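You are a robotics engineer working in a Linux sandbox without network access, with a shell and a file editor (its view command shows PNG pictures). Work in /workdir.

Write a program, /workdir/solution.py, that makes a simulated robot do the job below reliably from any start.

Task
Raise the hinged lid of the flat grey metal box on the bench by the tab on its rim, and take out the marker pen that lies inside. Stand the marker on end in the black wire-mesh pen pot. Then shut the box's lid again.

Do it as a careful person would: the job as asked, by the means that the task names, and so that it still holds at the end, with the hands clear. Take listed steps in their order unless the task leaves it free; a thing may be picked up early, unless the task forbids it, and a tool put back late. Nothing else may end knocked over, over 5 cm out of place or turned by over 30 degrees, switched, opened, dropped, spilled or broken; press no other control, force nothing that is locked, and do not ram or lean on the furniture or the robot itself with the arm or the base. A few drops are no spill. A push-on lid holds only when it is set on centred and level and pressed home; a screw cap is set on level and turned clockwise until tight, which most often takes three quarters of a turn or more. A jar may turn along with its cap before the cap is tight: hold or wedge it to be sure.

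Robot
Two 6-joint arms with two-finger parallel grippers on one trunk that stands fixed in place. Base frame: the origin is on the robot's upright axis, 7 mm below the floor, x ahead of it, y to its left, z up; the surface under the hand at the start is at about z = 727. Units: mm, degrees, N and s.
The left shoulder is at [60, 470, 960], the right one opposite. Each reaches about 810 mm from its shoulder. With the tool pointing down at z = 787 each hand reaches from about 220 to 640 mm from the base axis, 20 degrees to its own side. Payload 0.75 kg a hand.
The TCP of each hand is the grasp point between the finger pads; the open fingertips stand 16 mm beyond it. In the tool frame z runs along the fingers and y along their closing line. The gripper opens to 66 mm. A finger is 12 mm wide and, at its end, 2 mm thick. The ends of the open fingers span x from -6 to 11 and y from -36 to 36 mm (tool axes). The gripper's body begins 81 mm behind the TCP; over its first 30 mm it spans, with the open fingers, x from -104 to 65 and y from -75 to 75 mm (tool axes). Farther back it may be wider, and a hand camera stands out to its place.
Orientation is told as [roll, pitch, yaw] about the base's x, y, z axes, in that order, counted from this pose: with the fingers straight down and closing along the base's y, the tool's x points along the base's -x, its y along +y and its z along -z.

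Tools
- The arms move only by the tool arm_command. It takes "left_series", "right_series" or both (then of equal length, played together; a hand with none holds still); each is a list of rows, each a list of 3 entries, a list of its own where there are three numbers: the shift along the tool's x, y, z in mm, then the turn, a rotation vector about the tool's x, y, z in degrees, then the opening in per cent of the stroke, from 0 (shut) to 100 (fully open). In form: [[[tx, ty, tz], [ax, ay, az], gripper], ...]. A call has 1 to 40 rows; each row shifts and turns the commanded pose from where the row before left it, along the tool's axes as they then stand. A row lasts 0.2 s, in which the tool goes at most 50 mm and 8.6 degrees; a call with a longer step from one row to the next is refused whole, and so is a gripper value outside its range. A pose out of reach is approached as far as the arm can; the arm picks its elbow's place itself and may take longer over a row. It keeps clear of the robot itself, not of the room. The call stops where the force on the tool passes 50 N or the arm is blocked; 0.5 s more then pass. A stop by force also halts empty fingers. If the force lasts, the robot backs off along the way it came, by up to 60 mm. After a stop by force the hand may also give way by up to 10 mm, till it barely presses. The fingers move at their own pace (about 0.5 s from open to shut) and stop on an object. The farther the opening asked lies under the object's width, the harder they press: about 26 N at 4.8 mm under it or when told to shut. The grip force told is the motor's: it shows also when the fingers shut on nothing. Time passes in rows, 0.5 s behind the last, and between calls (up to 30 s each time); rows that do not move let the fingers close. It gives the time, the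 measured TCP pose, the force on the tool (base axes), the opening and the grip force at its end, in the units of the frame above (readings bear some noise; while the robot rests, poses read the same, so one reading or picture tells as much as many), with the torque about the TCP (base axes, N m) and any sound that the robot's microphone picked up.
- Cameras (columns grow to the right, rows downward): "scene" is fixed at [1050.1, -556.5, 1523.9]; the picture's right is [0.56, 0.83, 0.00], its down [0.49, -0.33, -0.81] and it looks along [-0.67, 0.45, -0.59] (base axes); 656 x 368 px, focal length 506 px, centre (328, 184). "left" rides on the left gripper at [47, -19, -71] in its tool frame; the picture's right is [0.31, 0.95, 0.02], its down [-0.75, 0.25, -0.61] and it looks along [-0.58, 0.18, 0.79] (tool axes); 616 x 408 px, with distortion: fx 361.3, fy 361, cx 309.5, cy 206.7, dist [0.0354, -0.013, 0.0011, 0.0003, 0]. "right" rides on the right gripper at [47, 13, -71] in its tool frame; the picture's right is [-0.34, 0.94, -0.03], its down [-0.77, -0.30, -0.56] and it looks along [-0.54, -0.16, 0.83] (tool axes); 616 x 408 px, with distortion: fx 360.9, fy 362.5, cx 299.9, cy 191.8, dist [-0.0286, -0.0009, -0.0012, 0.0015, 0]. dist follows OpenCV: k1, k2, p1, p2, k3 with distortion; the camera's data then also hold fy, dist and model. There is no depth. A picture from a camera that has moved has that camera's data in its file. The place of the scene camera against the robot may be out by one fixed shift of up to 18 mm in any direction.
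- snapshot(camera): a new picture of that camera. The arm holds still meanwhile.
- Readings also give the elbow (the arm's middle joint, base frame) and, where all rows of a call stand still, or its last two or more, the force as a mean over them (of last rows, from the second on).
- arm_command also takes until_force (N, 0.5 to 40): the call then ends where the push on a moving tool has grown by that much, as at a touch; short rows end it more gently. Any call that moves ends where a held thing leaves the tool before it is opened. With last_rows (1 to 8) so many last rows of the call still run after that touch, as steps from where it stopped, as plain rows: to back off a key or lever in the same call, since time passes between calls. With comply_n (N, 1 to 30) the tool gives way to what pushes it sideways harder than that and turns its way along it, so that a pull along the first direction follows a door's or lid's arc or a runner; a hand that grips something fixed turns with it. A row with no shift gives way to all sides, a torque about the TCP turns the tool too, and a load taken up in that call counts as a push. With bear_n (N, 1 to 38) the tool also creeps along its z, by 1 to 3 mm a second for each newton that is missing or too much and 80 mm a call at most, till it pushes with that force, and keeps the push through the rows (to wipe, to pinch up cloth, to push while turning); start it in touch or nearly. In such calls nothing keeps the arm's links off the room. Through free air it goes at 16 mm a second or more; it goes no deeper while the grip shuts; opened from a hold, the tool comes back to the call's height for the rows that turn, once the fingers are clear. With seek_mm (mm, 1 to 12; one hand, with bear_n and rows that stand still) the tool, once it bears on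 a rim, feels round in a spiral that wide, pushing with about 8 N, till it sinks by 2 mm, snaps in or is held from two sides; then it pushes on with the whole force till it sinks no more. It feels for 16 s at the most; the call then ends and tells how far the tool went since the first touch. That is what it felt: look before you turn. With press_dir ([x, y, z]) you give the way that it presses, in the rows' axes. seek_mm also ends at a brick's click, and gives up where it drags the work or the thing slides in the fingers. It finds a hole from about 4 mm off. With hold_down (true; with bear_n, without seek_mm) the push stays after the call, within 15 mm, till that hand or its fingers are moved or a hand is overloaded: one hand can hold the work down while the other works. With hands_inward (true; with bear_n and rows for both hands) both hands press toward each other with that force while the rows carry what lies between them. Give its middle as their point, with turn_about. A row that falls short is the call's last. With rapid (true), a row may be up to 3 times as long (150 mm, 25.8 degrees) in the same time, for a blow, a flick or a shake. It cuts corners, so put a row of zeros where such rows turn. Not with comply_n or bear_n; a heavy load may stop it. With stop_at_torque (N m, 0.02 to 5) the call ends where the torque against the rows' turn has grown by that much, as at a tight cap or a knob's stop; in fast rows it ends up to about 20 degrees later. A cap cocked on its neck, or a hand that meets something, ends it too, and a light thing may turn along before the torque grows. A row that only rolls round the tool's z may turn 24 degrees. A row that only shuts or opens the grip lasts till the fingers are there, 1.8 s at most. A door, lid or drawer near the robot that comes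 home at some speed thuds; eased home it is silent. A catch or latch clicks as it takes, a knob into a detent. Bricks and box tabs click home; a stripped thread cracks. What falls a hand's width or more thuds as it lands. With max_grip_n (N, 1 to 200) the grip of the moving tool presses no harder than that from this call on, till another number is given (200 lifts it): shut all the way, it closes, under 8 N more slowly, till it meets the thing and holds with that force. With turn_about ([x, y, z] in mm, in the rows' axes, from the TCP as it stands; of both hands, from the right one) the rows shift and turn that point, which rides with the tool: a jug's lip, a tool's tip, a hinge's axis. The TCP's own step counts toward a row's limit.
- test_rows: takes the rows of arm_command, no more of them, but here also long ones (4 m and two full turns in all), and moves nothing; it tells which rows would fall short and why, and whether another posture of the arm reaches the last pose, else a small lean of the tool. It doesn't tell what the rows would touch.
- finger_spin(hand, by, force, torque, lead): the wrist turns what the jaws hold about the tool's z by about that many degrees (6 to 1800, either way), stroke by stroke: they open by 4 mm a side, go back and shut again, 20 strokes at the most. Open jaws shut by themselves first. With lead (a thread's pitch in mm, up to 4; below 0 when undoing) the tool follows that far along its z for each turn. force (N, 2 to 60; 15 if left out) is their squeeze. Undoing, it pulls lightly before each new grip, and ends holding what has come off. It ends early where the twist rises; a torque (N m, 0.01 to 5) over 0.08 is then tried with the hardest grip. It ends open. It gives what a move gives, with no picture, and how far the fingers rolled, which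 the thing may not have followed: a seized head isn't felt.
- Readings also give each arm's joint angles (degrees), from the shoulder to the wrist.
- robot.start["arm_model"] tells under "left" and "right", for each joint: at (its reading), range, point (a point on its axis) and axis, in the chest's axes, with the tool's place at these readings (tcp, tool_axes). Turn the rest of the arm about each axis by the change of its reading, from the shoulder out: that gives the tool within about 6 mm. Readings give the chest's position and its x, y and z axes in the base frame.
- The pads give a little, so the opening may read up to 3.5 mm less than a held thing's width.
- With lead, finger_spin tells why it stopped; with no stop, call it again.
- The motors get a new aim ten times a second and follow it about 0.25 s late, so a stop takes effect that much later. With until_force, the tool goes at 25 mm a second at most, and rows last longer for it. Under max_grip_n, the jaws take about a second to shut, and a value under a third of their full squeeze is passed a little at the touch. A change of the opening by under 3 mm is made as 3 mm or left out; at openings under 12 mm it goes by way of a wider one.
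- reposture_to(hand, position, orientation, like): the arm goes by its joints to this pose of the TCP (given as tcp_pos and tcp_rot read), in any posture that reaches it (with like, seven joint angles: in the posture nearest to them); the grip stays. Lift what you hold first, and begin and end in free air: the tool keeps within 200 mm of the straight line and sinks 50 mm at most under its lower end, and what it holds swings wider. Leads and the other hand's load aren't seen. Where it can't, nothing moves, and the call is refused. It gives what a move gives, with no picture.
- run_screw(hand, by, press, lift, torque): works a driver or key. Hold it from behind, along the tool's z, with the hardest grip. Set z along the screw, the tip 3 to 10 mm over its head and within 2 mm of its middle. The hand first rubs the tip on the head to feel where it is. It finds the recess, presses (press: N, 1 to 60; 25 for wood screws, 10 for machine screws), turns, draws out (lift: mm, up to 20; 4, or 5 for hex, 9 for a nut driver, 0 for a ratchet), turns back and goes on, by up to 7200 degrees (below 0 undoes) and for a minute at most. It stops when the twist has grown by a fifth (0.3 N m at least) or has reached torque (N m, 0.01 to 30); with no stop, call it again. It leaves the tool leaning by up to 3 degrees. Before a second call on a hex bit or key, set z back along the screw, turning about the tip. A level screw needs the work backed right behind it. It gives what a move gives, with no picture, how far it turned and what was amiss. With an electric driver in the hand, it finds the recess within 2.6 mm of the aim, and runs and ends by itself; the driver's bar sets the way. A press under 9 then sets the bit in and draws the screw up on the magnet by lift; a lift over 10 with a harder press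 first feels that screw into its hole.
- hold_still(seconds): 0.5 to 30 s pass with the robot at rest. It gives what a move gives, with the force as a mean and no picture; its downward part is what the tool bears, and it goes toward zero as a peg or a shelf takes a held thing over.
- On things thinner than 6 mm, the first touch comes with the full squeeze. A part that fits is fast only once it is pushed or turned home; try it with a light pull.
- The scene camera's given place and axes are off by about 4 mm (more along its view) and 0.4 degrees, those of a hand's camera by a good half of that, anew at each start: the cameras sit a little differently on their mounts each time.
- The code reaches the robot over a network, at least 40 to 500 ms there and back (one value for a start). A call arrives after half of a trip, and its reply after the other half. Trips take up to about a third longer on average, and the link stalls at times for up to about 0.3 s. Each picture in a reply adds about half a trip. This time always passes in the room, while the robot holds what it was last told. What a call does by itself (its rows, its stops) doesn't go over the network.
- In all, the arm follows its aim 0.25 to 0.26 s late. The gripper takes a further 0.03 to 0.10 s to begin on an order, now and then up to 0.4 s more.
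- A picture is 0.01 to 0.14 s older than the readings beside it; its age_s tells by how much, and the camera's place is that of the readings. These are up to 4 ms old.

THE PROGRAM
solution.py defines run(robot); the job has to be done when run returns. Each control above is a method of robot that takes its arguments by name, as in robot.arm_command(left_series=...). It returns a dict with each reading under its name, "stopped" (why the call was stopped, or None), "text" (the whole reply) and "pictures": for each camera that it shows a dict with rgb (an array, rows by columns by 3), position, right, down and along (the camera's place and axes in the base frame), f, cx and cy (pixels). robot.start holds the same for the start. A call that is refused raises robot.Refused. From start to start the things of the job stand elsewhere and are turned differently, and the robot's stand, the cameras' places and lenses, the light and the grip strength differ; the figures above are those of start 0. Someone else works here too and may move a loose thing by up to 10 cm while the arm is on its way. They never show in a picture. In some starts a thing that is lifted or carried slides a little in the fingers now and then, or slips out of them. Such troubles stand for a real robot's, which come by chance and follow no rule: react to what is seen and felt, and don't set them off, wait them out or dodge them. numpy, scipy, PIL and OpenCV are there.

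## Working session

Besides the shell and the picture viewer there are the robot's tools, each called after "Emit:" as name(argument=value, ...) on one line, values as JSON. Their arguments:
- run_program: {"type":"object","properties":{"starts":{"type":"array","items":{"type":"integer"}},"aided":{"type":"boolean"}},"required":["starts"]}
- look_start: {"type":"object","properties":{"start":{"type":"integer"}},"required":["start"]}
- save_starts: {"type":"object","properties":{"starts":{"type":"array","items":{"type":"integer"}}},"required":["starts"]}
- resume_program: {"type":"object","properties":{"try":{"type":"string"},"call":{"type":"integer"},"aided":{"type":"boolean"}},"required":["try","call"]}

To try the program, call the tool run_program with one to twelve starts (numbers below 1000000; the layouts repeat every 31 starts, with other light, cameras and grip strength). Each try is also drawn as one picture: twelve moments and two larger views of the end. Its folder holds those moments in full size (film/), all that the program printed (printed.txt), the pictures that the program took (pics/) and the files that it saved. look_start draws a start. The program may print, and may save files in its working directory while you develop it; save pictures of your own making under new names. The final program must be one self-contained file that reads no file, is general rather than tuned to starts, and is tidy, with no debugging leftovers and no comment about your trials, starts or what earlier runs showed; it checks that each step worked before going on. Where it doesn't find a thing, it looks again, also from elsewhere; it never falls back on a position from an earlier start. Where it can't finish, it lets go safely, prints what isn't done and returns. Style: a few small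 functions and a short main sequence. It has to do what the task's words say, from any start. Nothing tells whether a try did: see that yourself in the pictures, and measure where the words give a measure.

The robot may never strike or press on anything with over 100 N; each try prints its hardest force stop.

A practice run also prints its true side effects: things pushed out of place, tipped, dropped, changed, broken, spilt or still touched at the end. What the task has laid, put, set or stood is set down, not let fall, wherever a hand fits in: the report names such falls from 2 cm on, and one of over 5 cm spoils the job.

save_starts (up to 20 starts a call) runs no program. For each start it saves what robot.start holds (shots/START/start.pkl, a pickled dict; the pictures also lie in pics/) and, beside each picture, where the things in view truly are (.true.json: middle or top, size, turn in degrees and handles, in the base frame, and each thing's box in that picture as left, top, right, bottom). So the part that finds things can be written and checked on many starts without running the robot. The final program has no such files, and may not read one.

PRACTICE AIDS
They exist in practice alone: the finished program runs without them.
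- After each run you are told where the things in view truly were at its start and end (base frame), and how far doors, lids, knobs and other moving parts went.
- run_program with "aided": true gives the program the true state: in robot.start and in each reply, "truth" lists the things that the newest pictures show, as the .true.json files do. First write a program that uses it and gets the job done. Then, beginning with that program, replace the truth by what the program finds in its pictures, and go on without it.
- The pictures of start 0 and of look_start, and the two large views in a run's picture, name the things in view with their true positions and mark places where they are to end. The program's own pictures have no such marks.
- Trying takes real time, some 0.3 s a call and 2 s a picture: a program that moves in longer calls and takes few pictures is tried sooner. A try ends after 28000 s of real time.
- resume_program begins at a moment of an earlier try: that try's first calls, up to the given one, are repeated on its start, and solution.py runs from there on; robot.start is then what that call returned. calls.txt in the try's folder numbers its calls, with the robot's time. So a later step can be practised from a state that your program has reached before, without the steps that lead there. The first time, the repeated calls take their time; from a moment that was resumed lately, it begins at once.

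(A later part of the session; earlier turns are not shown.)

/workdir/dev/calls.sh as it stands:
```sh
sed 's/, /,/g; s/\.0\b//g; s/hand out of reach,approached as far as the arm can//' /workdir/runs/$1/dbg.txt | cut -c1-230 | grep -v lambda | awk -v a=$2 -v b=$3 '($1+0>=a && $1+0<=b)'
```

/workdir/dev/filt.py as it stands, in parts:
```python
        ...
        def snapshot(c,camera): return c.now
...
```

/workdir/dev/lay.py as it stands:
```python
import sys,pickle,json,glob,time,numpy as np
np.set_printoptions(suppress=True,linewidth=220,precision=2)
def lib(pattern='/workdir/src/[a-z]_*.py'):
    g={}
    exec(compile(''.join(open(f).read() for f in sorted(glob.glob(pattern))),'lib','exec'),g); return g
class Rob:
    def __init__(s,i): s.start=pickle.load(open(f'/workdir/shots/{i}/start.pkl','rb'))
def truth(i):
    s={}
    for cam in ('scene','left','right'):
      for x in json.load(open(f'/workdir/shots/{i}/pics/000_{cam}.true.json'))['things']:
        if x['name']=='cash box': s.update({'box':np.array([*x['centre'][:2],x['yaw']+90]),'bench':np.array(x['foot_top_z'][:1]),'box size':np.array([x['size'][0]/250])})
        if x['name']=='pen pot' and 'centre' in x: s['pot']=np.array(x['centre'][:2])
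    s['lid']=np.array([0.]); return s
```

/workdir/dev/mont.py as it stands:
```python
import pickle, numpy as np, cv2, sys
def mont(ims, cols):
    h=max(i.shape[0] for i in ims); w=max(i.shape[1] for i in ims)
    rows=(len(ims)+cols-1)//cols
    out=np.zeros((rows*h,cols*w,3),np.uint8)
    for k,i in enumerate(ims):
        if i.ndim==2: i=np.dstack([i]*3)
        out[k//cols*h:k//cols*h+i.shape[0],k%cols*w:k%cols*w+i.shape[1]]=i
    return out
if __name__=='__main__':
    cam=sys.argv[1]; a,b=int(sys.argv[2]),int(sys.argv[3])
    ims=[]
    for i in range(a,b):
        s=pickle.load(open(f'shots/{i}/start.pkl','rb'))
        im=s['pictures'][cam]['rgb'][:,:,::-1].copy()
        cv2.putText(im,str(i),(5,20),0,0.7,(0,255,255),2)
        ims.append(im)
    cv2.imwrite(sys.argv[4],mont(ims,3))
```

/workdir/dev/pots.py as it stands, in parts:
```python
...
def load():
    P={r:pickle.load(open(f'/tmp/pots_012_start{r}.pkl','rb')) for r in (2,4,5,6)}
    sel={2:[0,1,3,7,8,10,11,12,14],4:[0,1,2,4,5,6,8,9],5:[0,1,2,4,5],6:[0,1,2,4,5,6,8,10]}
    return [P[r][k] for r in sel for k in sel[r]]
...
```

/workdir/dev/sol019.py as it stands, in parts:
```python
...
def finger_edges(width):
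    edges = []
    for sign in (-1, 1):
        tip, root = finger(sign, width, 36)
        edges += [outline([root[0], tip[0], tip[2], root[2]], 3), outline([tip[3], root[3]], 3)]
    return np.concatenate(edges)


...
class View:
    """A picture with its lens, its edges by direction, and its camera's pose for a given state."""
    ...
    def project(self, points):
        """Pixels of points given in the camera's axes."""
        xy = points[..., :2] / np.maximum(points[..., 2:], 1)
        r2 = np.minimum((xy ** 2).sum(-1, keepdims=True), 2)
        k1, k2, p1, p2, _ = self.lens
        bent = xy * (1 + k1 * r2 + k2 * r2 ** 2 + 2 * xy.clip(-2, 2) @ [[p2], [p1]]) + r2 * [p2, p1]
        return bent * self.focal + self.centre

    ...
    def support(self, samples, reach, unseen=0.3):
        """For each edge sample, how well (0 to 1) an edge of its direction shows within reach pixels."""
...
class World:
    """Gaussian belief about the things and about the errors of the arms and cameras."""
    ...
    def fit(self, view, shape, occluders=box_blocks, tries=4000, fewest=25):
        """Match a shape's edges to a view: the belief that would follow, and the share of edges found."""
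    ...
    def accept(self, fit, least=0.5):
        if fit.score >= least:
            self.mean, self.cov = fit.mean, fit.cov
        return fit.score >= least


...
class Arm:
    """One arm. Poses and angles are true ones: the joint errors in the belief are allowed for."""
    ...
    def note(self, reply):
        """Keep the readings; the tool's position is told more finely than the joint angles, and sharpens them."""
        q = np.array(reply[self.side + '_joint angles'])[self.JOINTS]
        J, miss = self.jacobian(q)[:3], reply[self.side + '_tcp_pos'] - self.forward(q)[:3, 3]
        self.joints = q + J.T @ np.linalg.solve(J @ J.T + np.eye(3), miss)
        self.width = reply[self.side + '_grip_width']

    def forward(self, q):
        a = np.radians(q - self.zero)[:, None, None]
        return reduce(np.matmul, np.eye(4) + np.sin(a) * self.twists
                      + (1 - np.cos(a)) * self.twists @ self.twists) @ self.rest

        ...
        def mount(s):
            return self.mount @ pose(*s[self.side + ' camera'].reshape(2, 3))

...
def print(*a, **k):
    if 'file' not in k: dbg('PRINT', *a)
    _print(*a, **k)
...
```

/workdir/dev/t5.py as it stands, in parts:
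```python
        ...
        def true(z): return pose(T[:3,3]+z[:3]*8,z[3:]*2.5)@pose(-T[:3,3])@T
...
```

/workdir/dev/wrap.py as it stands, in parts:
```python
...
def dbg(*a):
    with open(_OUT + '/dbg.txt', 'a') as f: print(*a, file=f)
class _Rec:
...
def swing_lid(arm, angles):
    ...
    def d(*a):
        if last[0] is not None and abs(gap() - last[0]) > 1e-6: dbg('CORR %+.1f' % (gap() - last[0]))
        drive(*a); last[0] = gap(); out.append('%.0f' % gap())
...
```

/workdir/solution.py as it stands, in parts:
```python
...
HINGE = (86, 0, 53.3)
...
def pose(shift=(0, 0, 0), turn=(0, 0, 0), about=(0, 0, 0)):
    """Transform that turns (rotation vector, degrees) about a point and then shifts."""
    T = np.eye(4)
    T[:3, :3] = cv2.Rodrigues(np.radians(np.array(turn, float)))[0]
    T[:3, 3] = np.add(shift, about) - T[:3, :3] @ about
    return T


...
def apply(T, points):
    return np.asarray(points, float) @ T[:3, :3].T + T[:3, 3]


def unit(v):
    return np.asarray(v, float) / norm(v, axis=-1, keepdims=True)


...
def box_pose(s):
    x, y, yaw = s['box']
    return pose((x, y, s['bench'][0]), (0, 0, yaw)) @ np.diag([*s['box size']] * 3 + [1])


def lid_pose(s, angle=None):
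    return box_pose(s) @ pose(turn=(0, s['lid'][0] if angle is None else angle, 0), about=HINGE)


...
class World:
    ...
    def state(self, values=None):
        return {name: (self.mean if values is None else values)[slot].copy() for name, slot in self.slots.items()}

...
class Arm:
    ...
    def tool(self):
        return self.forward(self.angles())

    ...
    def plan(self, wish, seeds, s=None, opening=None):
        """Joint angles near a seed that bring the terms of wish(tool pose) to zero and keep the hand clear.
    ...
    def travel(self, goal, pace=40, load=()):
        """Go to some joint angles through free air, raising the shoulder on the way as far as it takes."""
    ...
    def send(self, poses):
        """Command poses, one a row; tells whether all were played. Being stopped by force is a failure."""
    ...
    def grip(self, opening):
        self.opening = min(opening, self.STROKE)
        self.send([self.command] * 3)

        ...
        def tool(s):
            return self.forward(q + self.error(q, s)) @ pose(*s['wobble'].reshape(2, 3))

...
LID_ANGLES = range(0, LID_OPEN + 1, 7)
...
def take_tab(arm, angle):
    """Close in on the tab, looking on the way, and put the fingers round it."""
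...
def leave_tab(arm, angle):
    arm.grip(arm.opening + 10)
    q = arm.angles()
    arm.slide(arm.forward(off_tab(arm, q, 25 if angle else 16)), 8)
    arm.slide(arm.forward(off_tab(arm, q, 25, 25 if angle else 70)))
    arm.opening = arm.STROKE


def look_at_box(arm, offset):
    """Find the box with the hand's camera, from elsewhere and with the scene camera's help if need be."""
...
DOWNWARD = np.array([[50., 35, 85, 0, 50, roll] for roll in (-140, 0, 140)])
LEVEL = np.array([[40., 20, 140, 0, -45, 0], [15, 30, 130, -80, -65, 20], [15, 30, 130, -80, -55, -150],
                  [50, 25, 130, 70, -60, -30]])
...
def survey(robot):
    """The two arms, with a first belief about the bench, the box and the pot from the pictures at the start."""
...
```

View /workdir/view/a.png

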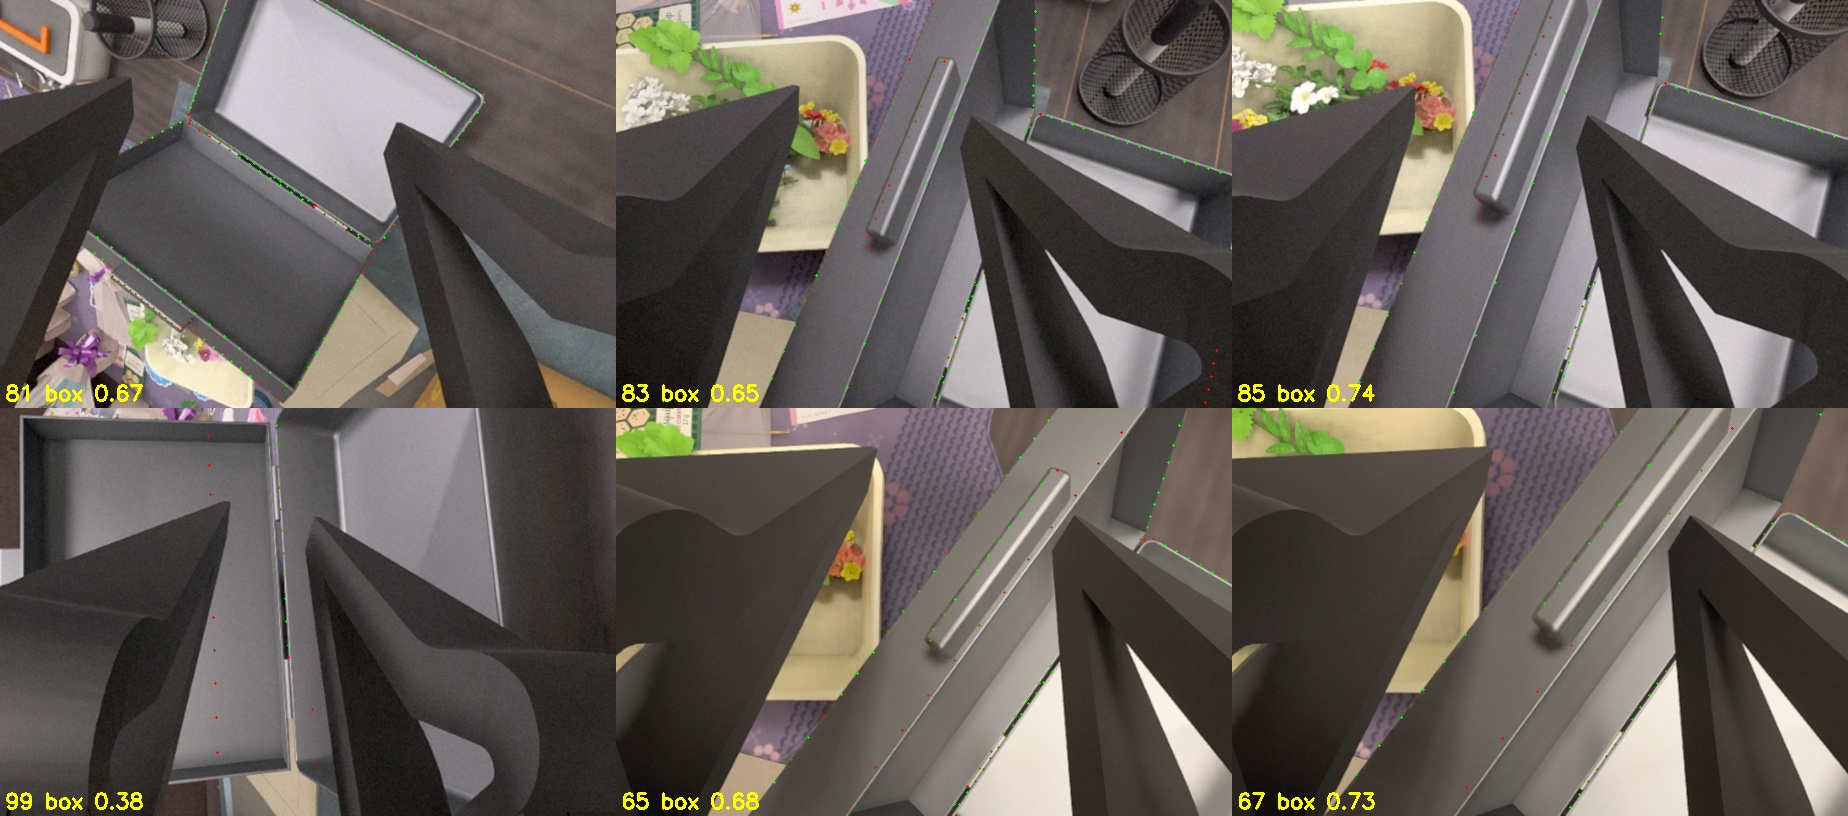

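```bash
cd /workdir && grep SWING runs/019_start11/dbg.txt; cat > dev/x_touch.py <<'E'


def run(robot):
    left, right = survey(robot); arm = left; w = left.world
    def gap():
        s = w.state(); p = (apply(inv(box_pose(s)) @ arm.tool(), (-6, -arm.width / 2, 16)) - HINGE) * s['box size']
        return np.hypot(p[0], p[2]) - 170.8 * s['box size'][0]
    look_at_box(arm, (-130, 110, 320)); look_at_box(arm, (-150, 130, 200))
    take_tab(arm, 0); swing_lid(arm, LID_ANGLES); leave_tab(arm, 105); look_at_box(arm, (-170, 130, 280))
    take_tab(arm, 105); arm.grip(21)
    s = w.state(); target = apply(lid_pose(s), (-88, 20, 66))
    def wish(T):
        c = T @ right.mount
        return np.r_[60 * (unit(target - c[:3, 3]) - unit(T[:3, 3] - c[:3, 3])), 0.3 * (c[:3, 3] - apply(lid_pose(s), (-100, -170, 66)))]
    right.travel(right.plan(wish, [right.HOME, *LEVEL, *DOWNWARD]).angles)
    down = unit(lid_pose(s)[:3, 0]); out = []
    for k in range(9):
        if k in (0, 8):
            cv2.imwrite('side%d.png' % k, robot.snapshot(camera='right')['pictures']['right']['rgb'][:, :, ::-1])
            cv2.imwrite('own%d.png' % k, robot.snapshot(camera='left')['pictures']['left']['rgb'][:, :, ::-1])
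        out.append('%.1f' % gap())
        arm.send([pose(3 * down) @ arm.command] * 2)
    dbg('TOUCH', *out, w.state()['left camera'], w.state()['box size'].round(3).tolist())
E
cat src/[a-z]_*.py dev/x_touch.py dev/wrap.py > solution.py
```

```text
SWING 4 5 6 7 6 7 9 8 8 8 8 4 5 5 5
SWING 6 7 4 6 6 6 4 4 4 5 6 5 4 4 3
SWING 5 5 9 5 7 5 8 5 4 6 7 6 6 5 3
SWING 4 6 7 4 6 6 6 5 5 6 6 7 5 5 4
SWING 5 6 5 5 4 6 9 5 5 4 4 6 6 4 3 8 8
```

Emit:
run_program(starts=[11,7,8], aided=true)

```text
start 11: the program ran to its end; ended at 116 s after 53 calls; force stops 0; side effects: cash box lid is still touched; picture: runs/020_start11/film.png
truly, at the start (base frame, mm): cash box lid middle [410.0, -12.0, 795.0], turned to -0.0 degrees (shut 0.0, open 105.0); pen pot top [386.0, -222.0, 721.0], turned -93.0 degrees; pen pot middle [386.0, -222.0, 766.0], turned -93.0 degrees; orange carrying handle middle [456.0, -402.0, 788.0], turned to -0.0 degrees (shut 0.0, open 95.0); craft case lid middle [445.0, -401.0, 776.0], turned to -0.0 degrees (shut 0.0, open 112.0); orange clasp middle [390.0, -397.0, 760.0], turned to -0.0 degrees (shut 0.0, open 80.0); cash box middle [414.0, -12.0, 745.0], turned -97.0 degrees; craft case middle [443.0, -401.0, 743.0], turned -94.0 degrees; card trimming middle [528.0, -349.0, 719.0], turned 62.0 degrees; card trimming middle [547.0, -339.0, 720.0], turned 27.0 degrees; card trimming middle [540.0, -375.0, 719.0], turned -24.0 degrees; card trimming middle [555.0, -363.0, 720.0], turned -55.0 degrees; green film offcut middle [555.0, -370.0, 718.0], its own corners [[539.0, -350.0, 718.0], [545.0, -392.0, 717.0], [571.0, -390.0, 720.0], [565.0, -346.0, 717.0]], 100% lying open; card trimming middle [544.0, -390.0, 720.0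], turned -20.0 degrees; coral blossom sprig middle [684.0, -102.0, 756.0], turned -20.0 degrees; lobed leaf sprig middle [731.0, -119.0, 792.0], turned -22.0 degrees
truly, at the end (base frame, mm): cash box lid middle [548.0, -28.0, 858.0], turned to 105.0 degrees (shut 0.0, open 105.0); marker pen middle [414.0, -12.0, 730.0], turned -97.0 degrees; pen pot top [386.0, -222.0, 721.0], turned -93.0 degrees; coral blossom sprig middle [684.0, -102.0, 756.0], turned -20.0 degrees; lobed leaf sprig middle [731.0, -119.0, 792.0], turned -22.0 degrees; white blossom sprig middle [716.0, -32.0, 755.0], turned 49.0 degrees; cash box middle [414.0, -12.0, 745.0], turned -97.0 degrees; cream flower tub middle [720.0, -63.0, 762.0], turned -75.0 degrees; pen pot middle [386.0, -222.0, 766.0], turned -93.0 degrees; long foliage bunch middle [727.0, -91.0, 738.0], turned -75.0 degrees; lilac blossom sprig middle [760.0, -46.0, 768.0], turned -65.0 degrees; jasmine sprig middle [762.0, -94.0, 783.0], turned 16.0 degrees; short foliage bunch middle [746.0, -25.0, 733.0], turned -75.0 degrees; pink play banknote middle [697.0, -288.0, 718.0], its own corners [[615.0, -289.0, 717.0], [641.0, -348.0, 717.0], [779.0, -287.0, 717.0], [753.0, -228.0, 717.0]], 100% lying open; torn carton flap middle [674.0, 212.0, 719.0], turned -91.0 degrees; orange carrying handle middle [456.0, -402.0, 788.0], turned to -0.0 degrees (shut 0.0, open 95.0)
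truly, parts that move: cash box lid turns from 0 (shut) to 105 (open) degrees: -0 at the start, -0 to 105 on the way, 105 at the end; orange carrying handle turns from 0 (shut) to 95 (open) degrees: -0 at the start, -0 to -0 on the way, -0 at the end; craft case lid turns from 0 (shut) to 112 (open) degrees: -0 at the start, -0 to -0 on the way, -0 at the end; orange clasp turns from 0 (shut) to 80 (open) degrees: -0 at the start, -0 to -0 on the way, -0 at the end

start 7: the program ran to its end; ended at 105 s after 55 calls; force stops 0; side effects: cash box lid is still touched; picture: runs/020_start7/film.png
truly, at the start (base frame, mm): cash box lid middle [420.0, 18.0, 801.0], turned to -0.0 degrees (shut 0.0, open 105.0); pen pot top [333.0, -219.0, 731.0], turned -107.0 degrees; pen pot middle [333.0, -219.0, 776.0], turned -107.0 degrees; cash box middle [424.0, 18.0, 753.0], turned -91.0 degrees; orange carrying handle middle [402.0, -403.0, 797.0], turned to -0.0 degrees (shut 0.0, open 95.0); orange clasp middle [347.0, -367.0, 770.0], turned to -0.0 degrees (shut 0.0, open 80.0); craft case lid middle [393.0, -398.0, 786.0], turned to -0.0 degrees (shut 0.0, open 112.0); craft case middle [391.0, -396.0, 753.0], turned -124.0 degrees; card trimming middle [529.0, -311.0, 729.0], turned 61.0 degrees; beige film offcut middle [516.0, -334.0, 727.0], its own corners [[508.0, -320.0, 727.0], [509.0, -349.0, 727.0], [523.0, -349.0, 727.0], [522.0, -319.0, 727.0]], 100% lying open; card trimming middle [549.0, -301.0, 729.0], turned 25.0 degrees; pink film offcut middle [516.0, -366.0, 727.0], its own corners [[510.0, -358.0, 727.0], [511.0, -375.0, 727.0], [522.0, -374.0, 727.0], [521.0, -358.0, 727.0]], 100% lying open; card trimming middle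 [541.0, -337.0, 729.0], turned -25.0 degrees; card trimming middle [556.0, -325.0, 729.0], turned -57.0 degrees; green film offcut middle [556.0, -332.0, 728.0], its own corners [[540.0, -312.0, 728.0], [545.0, -354.0, 727.0], [571.0, -353.0, 729.0], [567.0, -309.0, 727.0]], 100% lying open; cream film offcut middle [519.0, -388.0, 732.0], its own corners [[532.0, -390.0, 729.0], [513.0, -377.0, 732.0], [512.0, -382.0, 739.0], [530.0, -394.0, 737.0]], 86% lying open
truly, at the end (base frame, mm): cash box lid middle [553.0, 16.0, 862.0], turned to 104.6 degrees (shut 0.0, open 105.0); marker pen middle [424.0, 17.0, 740.0], turned -91.0 degrees; pen pot top [333.0, -219.0, 731.0], turned -107.0 degrees; coral blossom sprig middle [693.0, -68.0, 765.0], turned -21.0 degrees; lobed leaf sprig middle [739.0, -86.0, 802.0], turned -23.0 degrees; cream flower tub middle [730.0, -30.0, 772.0], turned -77.0 degrees; cash box middle [424.0, 17.0, 753.0], turned -91.0 degrees; white blossom sprig middle [727.0, 1.0, 764.0], turned 47.0 degrees; long foliage bunch middle [736.0, -59.0, 747.0], turned -77.0 degrees; jasmine sprig middle [771.0, -63.0, 792.0], turned 14.0 degrees; lilac blossom sprig middle [770.0, -14.0, 778.0], turned -66.0 degrees; short foliage bunch middle [757.0, 7.0, 742.0], turned -77.0 degrees; piece of cardboard middle [753.0, 158.0, 728.0], turned -96.0 degrees; pen pot middle [333.0, -219.0, 776.0], turned -107.0 degrees; torn carton flap middle [755.0, 240.0, 728.0], turned -73.0 degrees; orange carrying handle middle [402.0, -403.0, 797.0], turned to -0.0 degrees (shut 0.0, open 95.0)
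truly, parts that move: cash box lid turns from 0 (shut) to 105 (open) degrees: -0 at the start, -0 to 105 on the way, 104.6 at the end; orange carrying handle turns from 0 (shut) to 95 (open) degrees: -0 at the start, -0 to -0 on the way, -0 at the end; orange clasp turns from 0 (shut) to 80 (open) degrees: -0 at the start, -0 to -0 on the way, -0 at the end; craft case lid turns from 0 (shut) to 112 (open) degrees: -0 at the start, -0 to -0 on the way, -0 at the end

start 8: the program ran to its end; ended at 106 s after 54 calls; force stops 0; side effects: cash box lid is still touched; picture: runs/020_start8/film.png
truly, at the start (base frame, mm): cash box lid middle [426.0, 60.0, 790.0], turned to -0.0 degrees (shut 0.0, open 105.0); pen pot top [326.0, -153.0, 720.0], turned -138.0 degrees; cash box middle [430.0, 59.0, 742.0], turned -107.0 degrees; pen pot middle [326.0, -153.0, 765.0], turned -138.0 degrees; craft case lid middle [471.0, -364.0, 775.0], turned to -0.0 degrees (shut 0.0, open 112.0)
truly, at the end (base frame, mm): cash box lid middle [555.0, 20.0, 850.0], turned to 105.0 degrees (shut 0.0, open 105.0); marker pen middle [431.0, 57.0, 729.0], turned -107.0 degrees; coral blossom sprig middle [720.0, 0.0, 755.0], turned -15.0 degrees; cash box middle [431.0, 57.0, 743.0], turned -107.0 degrees; lobed leaf sprig middle [768.0, -13.0, 791.0], turned -17.0 degrees; cream flower tub middle [753.0, 42.0, 761.0], turned -70.0 degrees; long foliage bunch middle [762.0, 14.0, 736.0], turned -71.0 degrees; jasmine sprig middle [797.0, 14.0, 782.0], turned 20.0 degrees; pen pot middle [326.0, -153.0, 765.0], turned -138.0 degrees; craft case lid middle [471.0, -364.0, 775.0], turned to -0.0 degrees (shut 0.0, open 112.0); short skewer middle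 [845.0, -97.0, 717.0], turned -163.0 degrees; orange clasp middle [421.0, -389.0, 759.0], turned to -0.0 degrees (shut 0.0, open 80.0); half-made bouquet middle [916.0, -73.0, 735.0], turned -28.0 degrees
truly, parts that move: cash box lid turns from 0 (shut) to 105 (open) degrees: -0 at the start, -0 to 105 on the way, 105 at the end; craft case lid turns from 0 (shut) to 112 (open) degrees: -0 at the start, -0 to -0 on the way, -0 at the end; orange clasp turns from 0 (shut) to 80 (open) degrees: -0 at the start, -0 to -0 on the way, -0 at the end; orange carrying handle turns from 0 (shut) to 95 (open) degrees: -0 at the start, -0 to -0 on the way, -0 at the end
```

```bash
cd /workdir && grep -h "TOUCH\|SWING" runs/020*/dbg.txt; cd dev; python3 - <<'E'
import cv2
from mont import mont
from lay import truth
for i in (11,7,8): print(truth(i))
import numpy as np
def f(p):
    im=cv2.imread(p); im=(255*(im/255.)**.7).astype(np.uint8); return cv2.resize(im[60:264,154:462],None,fx=1.6,fy=1.6,interpolation=cv2.INTER_CUBIC)
cv2.imwrite('/workdir/view/a.png',mont([f(f'/workdir/runs/020_start{s}/side{n}.png') for n in (0,8) for s in (11,7,8)],3))
E
```

```text
SWING 3 6 7 6 5 7 8 8 8 8 8 4 4 5 5
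TOUCH 1.7 2.1 -0.6 -5.6 -6.7 -6.4 -6.6 -6.5 -6.5 [ 2.4  1.2 -4.3  0.1 -0.  -0.2] [1.028]
SWING 4 6 5 6 7 8 9 8 7 5 5 1 5 5 3
TOUCH 9.1 5.6 4.8 3.4 -1.1 -1.2 -1.3 -1.2 -1.7 [-0.5  0.4  1.   0.2 -0.2  0. ] [1.008]
SWING 2 5 6 7 6 7 4 2 8 7 7 7 7 3 2
TOUCH 0.7 0.9 1.4 1.5 1.6 1.7 1.8 1.8 2.0 [-3.2  2.8  0.   0.1 -0.2  0.1] [0.998]
{'pot': array([ 386., -222.]), 'box': array([414., -12.,  -7.]), 'bench': array([717.]), 'box size': array([1.04]), 'lid': array([0.])}
{'pot': array([ 333., -219.]), 'box': array([424.,  18.,  -1.]), 'bench': array([727.]), 'box size': array([1.]), 'lid': array([0.])}
{'box': array([430.,  59., -17.]), 'bench': array([716.]), 'box size': array([1.]), 'pot': array([ 326., -153.]), 'lid': array([0.])}
```

View /workdir/view/a.png

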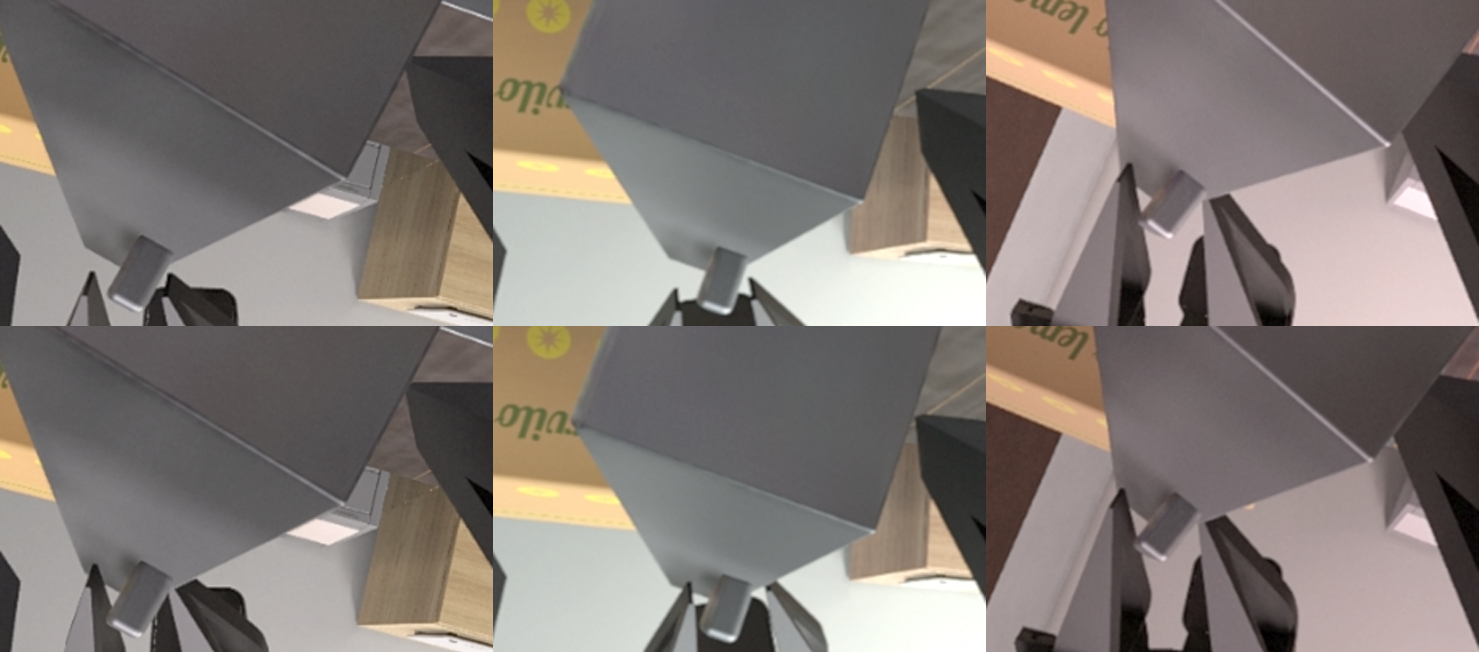

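```bash
cd /workdir/dev && cat > t33.py <<'E'
from lay import *
from mont import mont
globals().update(lib())
ims=[];R=[]
for i in range(40):
    r=Rob(i); w=World(); row=[]
    for side in ('left','right'):
        a=Arm(r,w,side); edges=finger_edges(a.width)
        view=View(r.start['pictures'][side],lambda s:a.mount@pose(*s[side+' camera'].reshape(2,3)))
        f=w.fit(view,lambda s:edges,lambda s:[]); w.accept(f,0.4); s=w.state(); row+=[f.score,*s[side+' camera'][:3]]
        if i in (11,7,8) and side=='left':
            im=np.ascontiguousarray((255*(view.rgb[:,:,::-1]/255.)**.55).astype(np.uint8)); im=cv2.resize(im,None,fx=3,fy=3,interpolation=cv2.INTER_CUBIC)
            E=apply(inv(view.camera(s)),edges); P=view.project(E[:,0])
            for p,q in zip(P,view.support(E,1)): cv2.circle(im,tuple(int(v) for v in (3*p+1).round()),2,(0,int(255*q),int(255*(1-q))),-1)
            y0=max(int(3*P[:,1].min())-20,0); ims.append(im[y0:y0+400,100:1750])
    R.append(row)
R=np.array(R); print(R.mean(0),R.std(0)); print(R[[11,7,8]]); print(np.sort(R[:,3]).round(1)); print(np.sort(R[:,7]).round(1))
cv2.imwrite('/workdir/view/a.png',np.vstack(ims))
E
python3 t33.py
```

```text
[ 0.84  1.26  0.77 -0.5   0.82  0.69  0.98  0.06] [0.04 1.34 1.19 2.67 0.04 1.2  1.13 2.58]
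[[ 0.78  2.19  0.95 -4.31  0.84 -0.9   2.01 -0.63]
 [ 0.81 -0.8   0.05  1.08  0.83  0.86  1.88 -1.19]
 [ 0.89 -3.31  2.54  0.05  0.89  0.73  0.58 -0.22]]
[-5.8 -5.1 -4.9 -4.3 -3.9 -3.5 -3.4 -3.3 -2.9 -2.3 -1.9 -1.7 -1.6 -1.3 -1.1 -1.1 -0.9 -0.7 -0.6 -0.5 -0.3 -0.1  0.   0.4  0.6  0.6  0.8  1.1  1.1  1.2  1.2  1.3  1.3  1.4  1.8  2.   2.1  2.4  3.8  8.4]
[-4.8 -4.7 -4.3 -4.2 -3.1 -3.  -2.6 -2.6 -2.3 -1.6 -1.4 -1.2 -1.  -0.6 -0.2  0.   0.1  0.1  0.1  0.2  0.3  0.4  0.5  0.6  0.6  0.8  0.9  1.   1.   1.3  1.5  1.6  2.   2.2  2.4  2.4  3.9  3.9  5.   7.5]
```

View /workdir/view/a.png

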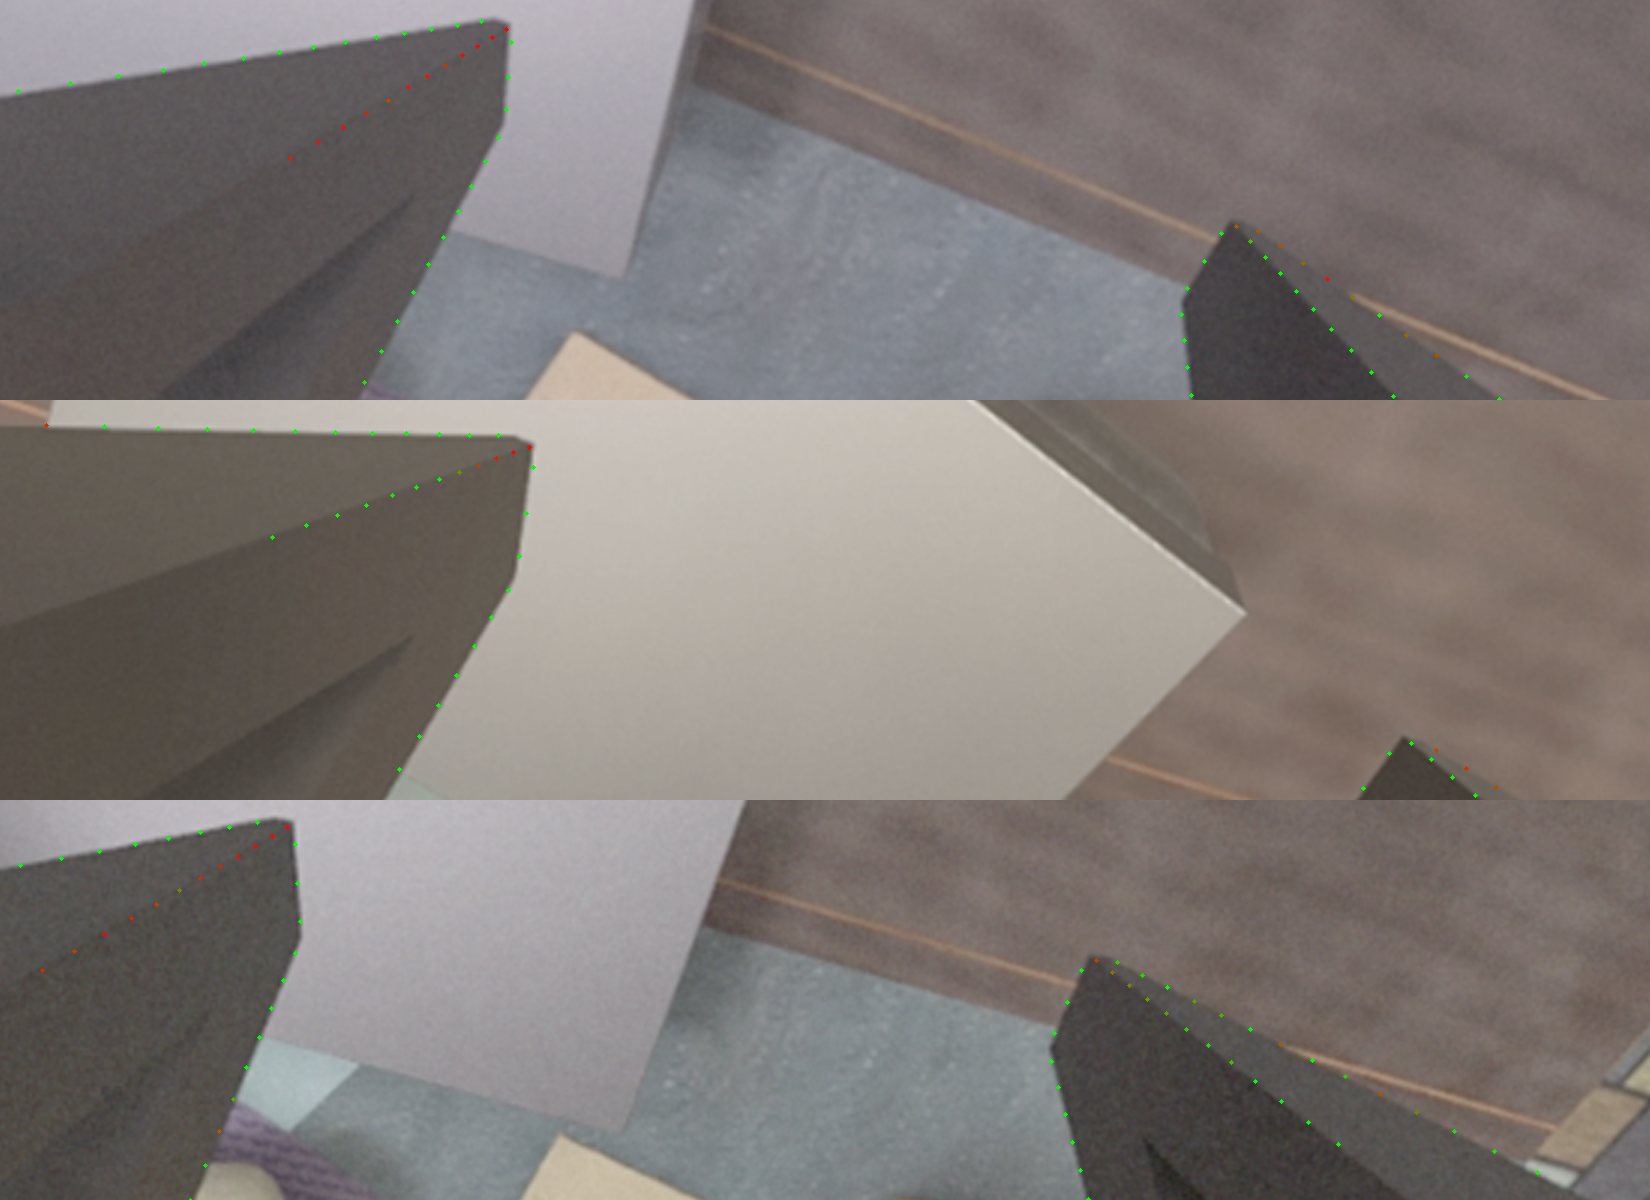

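```bash
cd /workdir/dev && python3 - <<'E'
from lay import *
for i in (11,7,8,12,9,17,22,10):
    out={}
    for cam in ('scene','left','right'):
      for x in json.load(open(f'/workdir/shots/{i}/pics/000_{cam}.true.json'))['things']:
        if x['name'].startswith('cash box'): out[x['name']]={k:v for k,v in x.items() if k in('size',)}; h=x.get('handles') or x.get('handle')
    print(i,out)
print([x for x in json.load(open(f'/workdir/shots/11/pics/000_scene.true.json'))['things'] if x['name']=='cash box lid'])
E
grep FIT ../runs/020_start11/dbg.txt | sed 's/, /,/g' | grep box
```

```text
11 {'cash box lid': {}, 'cash box': {'size': [261.0, 175.0, 55.0]}}
7 {'cash box lid': {}, 'cash box': {'size': [250.0, 168.0, 53.0]}}
8 {'cash box lid': {}, 'cash box': {'size': [249.0, 168.0, 53.0]}}
12 {'cash box lid': {}, 'cash box': {'size': [268.0, 180.0, 57.0]}}
9 {'cash box lid': {}, 'cash box': {'size': [254.0, 171.0, 54.0]}}
17 {'cash box lid': {}, 'cash box': {'size': [241.0, 162.0, 51.0]}}
22 {'cash box lid': {}, 'cash box': {'size': [234.0, 158.0, 50.0]}}
10 {'cash box lid': {}, 'cash box': {'size': [260.0, 175.0, 55.0]}}
[{'name': 'cash box lid', 'centre': [410.0, -12.0, 795.0], 'moves': 'turns', 'axis': [0.12, 0.99, 0.0], 'pivot': [503.0, -23.0, 773.0], 'now': -0.0, 'shut_open': [0.0, 105.0], 'box': [270, 168, 440, 298]}]
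3 FIT 3 box 0.68 ok (0.68/56 0.69/57 0.43/27 0.43/28) [724.0] [404.2,-10.9,-6.8] [1.035] [-0.0]
5 FIT 5 box 0.71 ok (0.71/47 0.71/47 0.45/19 0.47/21) [727.5] [408.7,-18.1,-7.1] [1.027] [0.0]
7 FIT 6 box 0.87 ok (0.87/60 0.87/60 0.48/15 0.52/17) [726.5] [409.1,-18.2,-7.1] [1.027] [-0.0]
9 FIT 7 box 0.86 ok [724.5] [410.4,-17.4,-7.3] [1.028] [-0.0]
11 FIT 8 box 0.59 ok [723.9] [410.3,-17.1,-7.2] [1.029] [-0.0]
23 FIT 9 box 0.62 ok [723.9] [410.5,-16.9,-7.3] [1.029] [68.3]
33 FIT 10 box 0.72 ok (0.60/16 0.63/19 0.72/64 0.73/64) [723.1] [410.2,-16.8,-7.5] [1.028] [105.0]
35 FIT 11 box 0.62 ok [722.8] [412.1,-17.1,-7.7] [1.028] [105.0]
37 FIT 12 box 0.73 ok [723.0] [411.6,-16.5,-7.7] [1.028] [105.0]
```

```bash
cd /workdir/dev && sh calls.sh 019_start10 47 50; cat > t34.py <<'E'
from lay import *
globals().update(lib())
import os
def links(a,q,R):
    pts=np.array(R.start['arm_model'][a.side]['point'])[a.JOINTS]+R.start['chest position']; ang=np.radians(q-a.zero)[:,None,None]
    Ms=np.eye(4)+np.sin(ang)*a.twists+(1-np.cos(ang))*a.twists@a.twists; T=np.eye(4); out=[]
    for M,p in zip(Ms,pts): T=T@M; out.append(apply(T,p))
    return np.array(out+[a.forward(q)[:3,3]])
for d in sorted(glob.glob('/workdir/runs/01[369]*')):
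    log=pickle.load(open(d+'/log.pkl','rb'))
    class R: start=log[0][2]
    w=World(); A={s:Arm(R,w,s) for s in ('left','right')}; best=(999,)
    for n,(name,kw,r) in enumerate(log):
        if name!='arm_command': continue
        L=[]
        for a in A.values(): a.note(r); P=links(a,a.joints,R); L.append(np.concatenate([np.linspace(p,q,10,endpoint=False) for p,q in zip(P,P[1:])]))
        D=norm(L[0][:,None]-L[1],axis=2)
        if D.min()<best[0]: best=(D.min().round(),n,np.unravel_index(D.argmin(),D.shape))
        if 'other arm' in r['text'] and n==48:
            for a in A.values(): print(links(a,a.joints,R).round().astype(int).tolist(), apply(a.forward(a.joints),[(-82,0,-122),a.mount[:3,3]]).round().tolist())
    print(d[14:],*best[:2],[int(v) for v in best[2]],end='; ')
E
python3 t34.py
```

```text
47 120.5 right 9 p [242.3,-334.2,968.7] q [77,5,132,132,-99,-33] F [3,3,5] w 18.6 23.8
48 125.7 left 25 p [174.7,-128.7,1015] q [74,30,62,18,56,28] F [-5,19,-4] w 65.9 0.1 NOTE ['left : row 23 (row 23: the arm would meet the other arm; short by 4 mm and 0 degrees)'] None
49 126.7 left 13 p [175,-130.2,1015.7] q [74,30,62,18,56,28] F [-6,21,-4] w 65.9 0 NOTE ['left : row 2 (row 2: the arm would meet the other arm; short by 3 mm and 0 degrees)'] None
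50 127.8 left 13 p [175.3,-131.8,1015.9] q [74,31,61,18,56,28] F [-6,22,-6] w 65.9 0.2 NOTE ['left : row 3 (row 3: the arm would meet the other arm; short by 3 mm and 0 degrees)'] None
013_start16 252.0 52 [59, 59]; 013_start17 516.0 4 [59, 59]; 013_start2 238.0 53 [59, 59]; 013_start22 462.0 1 [59, 45]; 013_start30 246.0 52 [59, 59]; 013_start6 247.0 51 [59, 59]; 016_start14 219.0 51 [59, 59]; 016_start17 175.0 48 [59, 46]; 016_start2 232.0 49 [59, 59]; 016_start22 231.0 51 [59, 59]; 019_start0 228.0 50 [59, 59]; 019_start1 228.0 50 [59, 59]; [[60, 470, 912], [60, 470, 960], [115, 275, 1189], [169, 83, 1181], [197, -14, 1177], [185, -74, 1092], [175, -129, 1015]] [[252.0, -104.0, 1137.0], [137.0, -71.0, 1066.0]]
[[60, -470, 912], [60, -470, 960], [80, -388, 1254], [111, -253, 1109], [127, -186, 1037], [188, -264, 1001], [242, -334, 969]] [[189.0, -266.0, 1087.0], [203.0, -258.0, 945.0]]
019_start10 79.0 50 [59, 40]; 019_start11 233.0 66 [59, 59]; 019_start12 120.0 56 [59, 44]; 019_start8 242.0 51 [59, 59]; 
```

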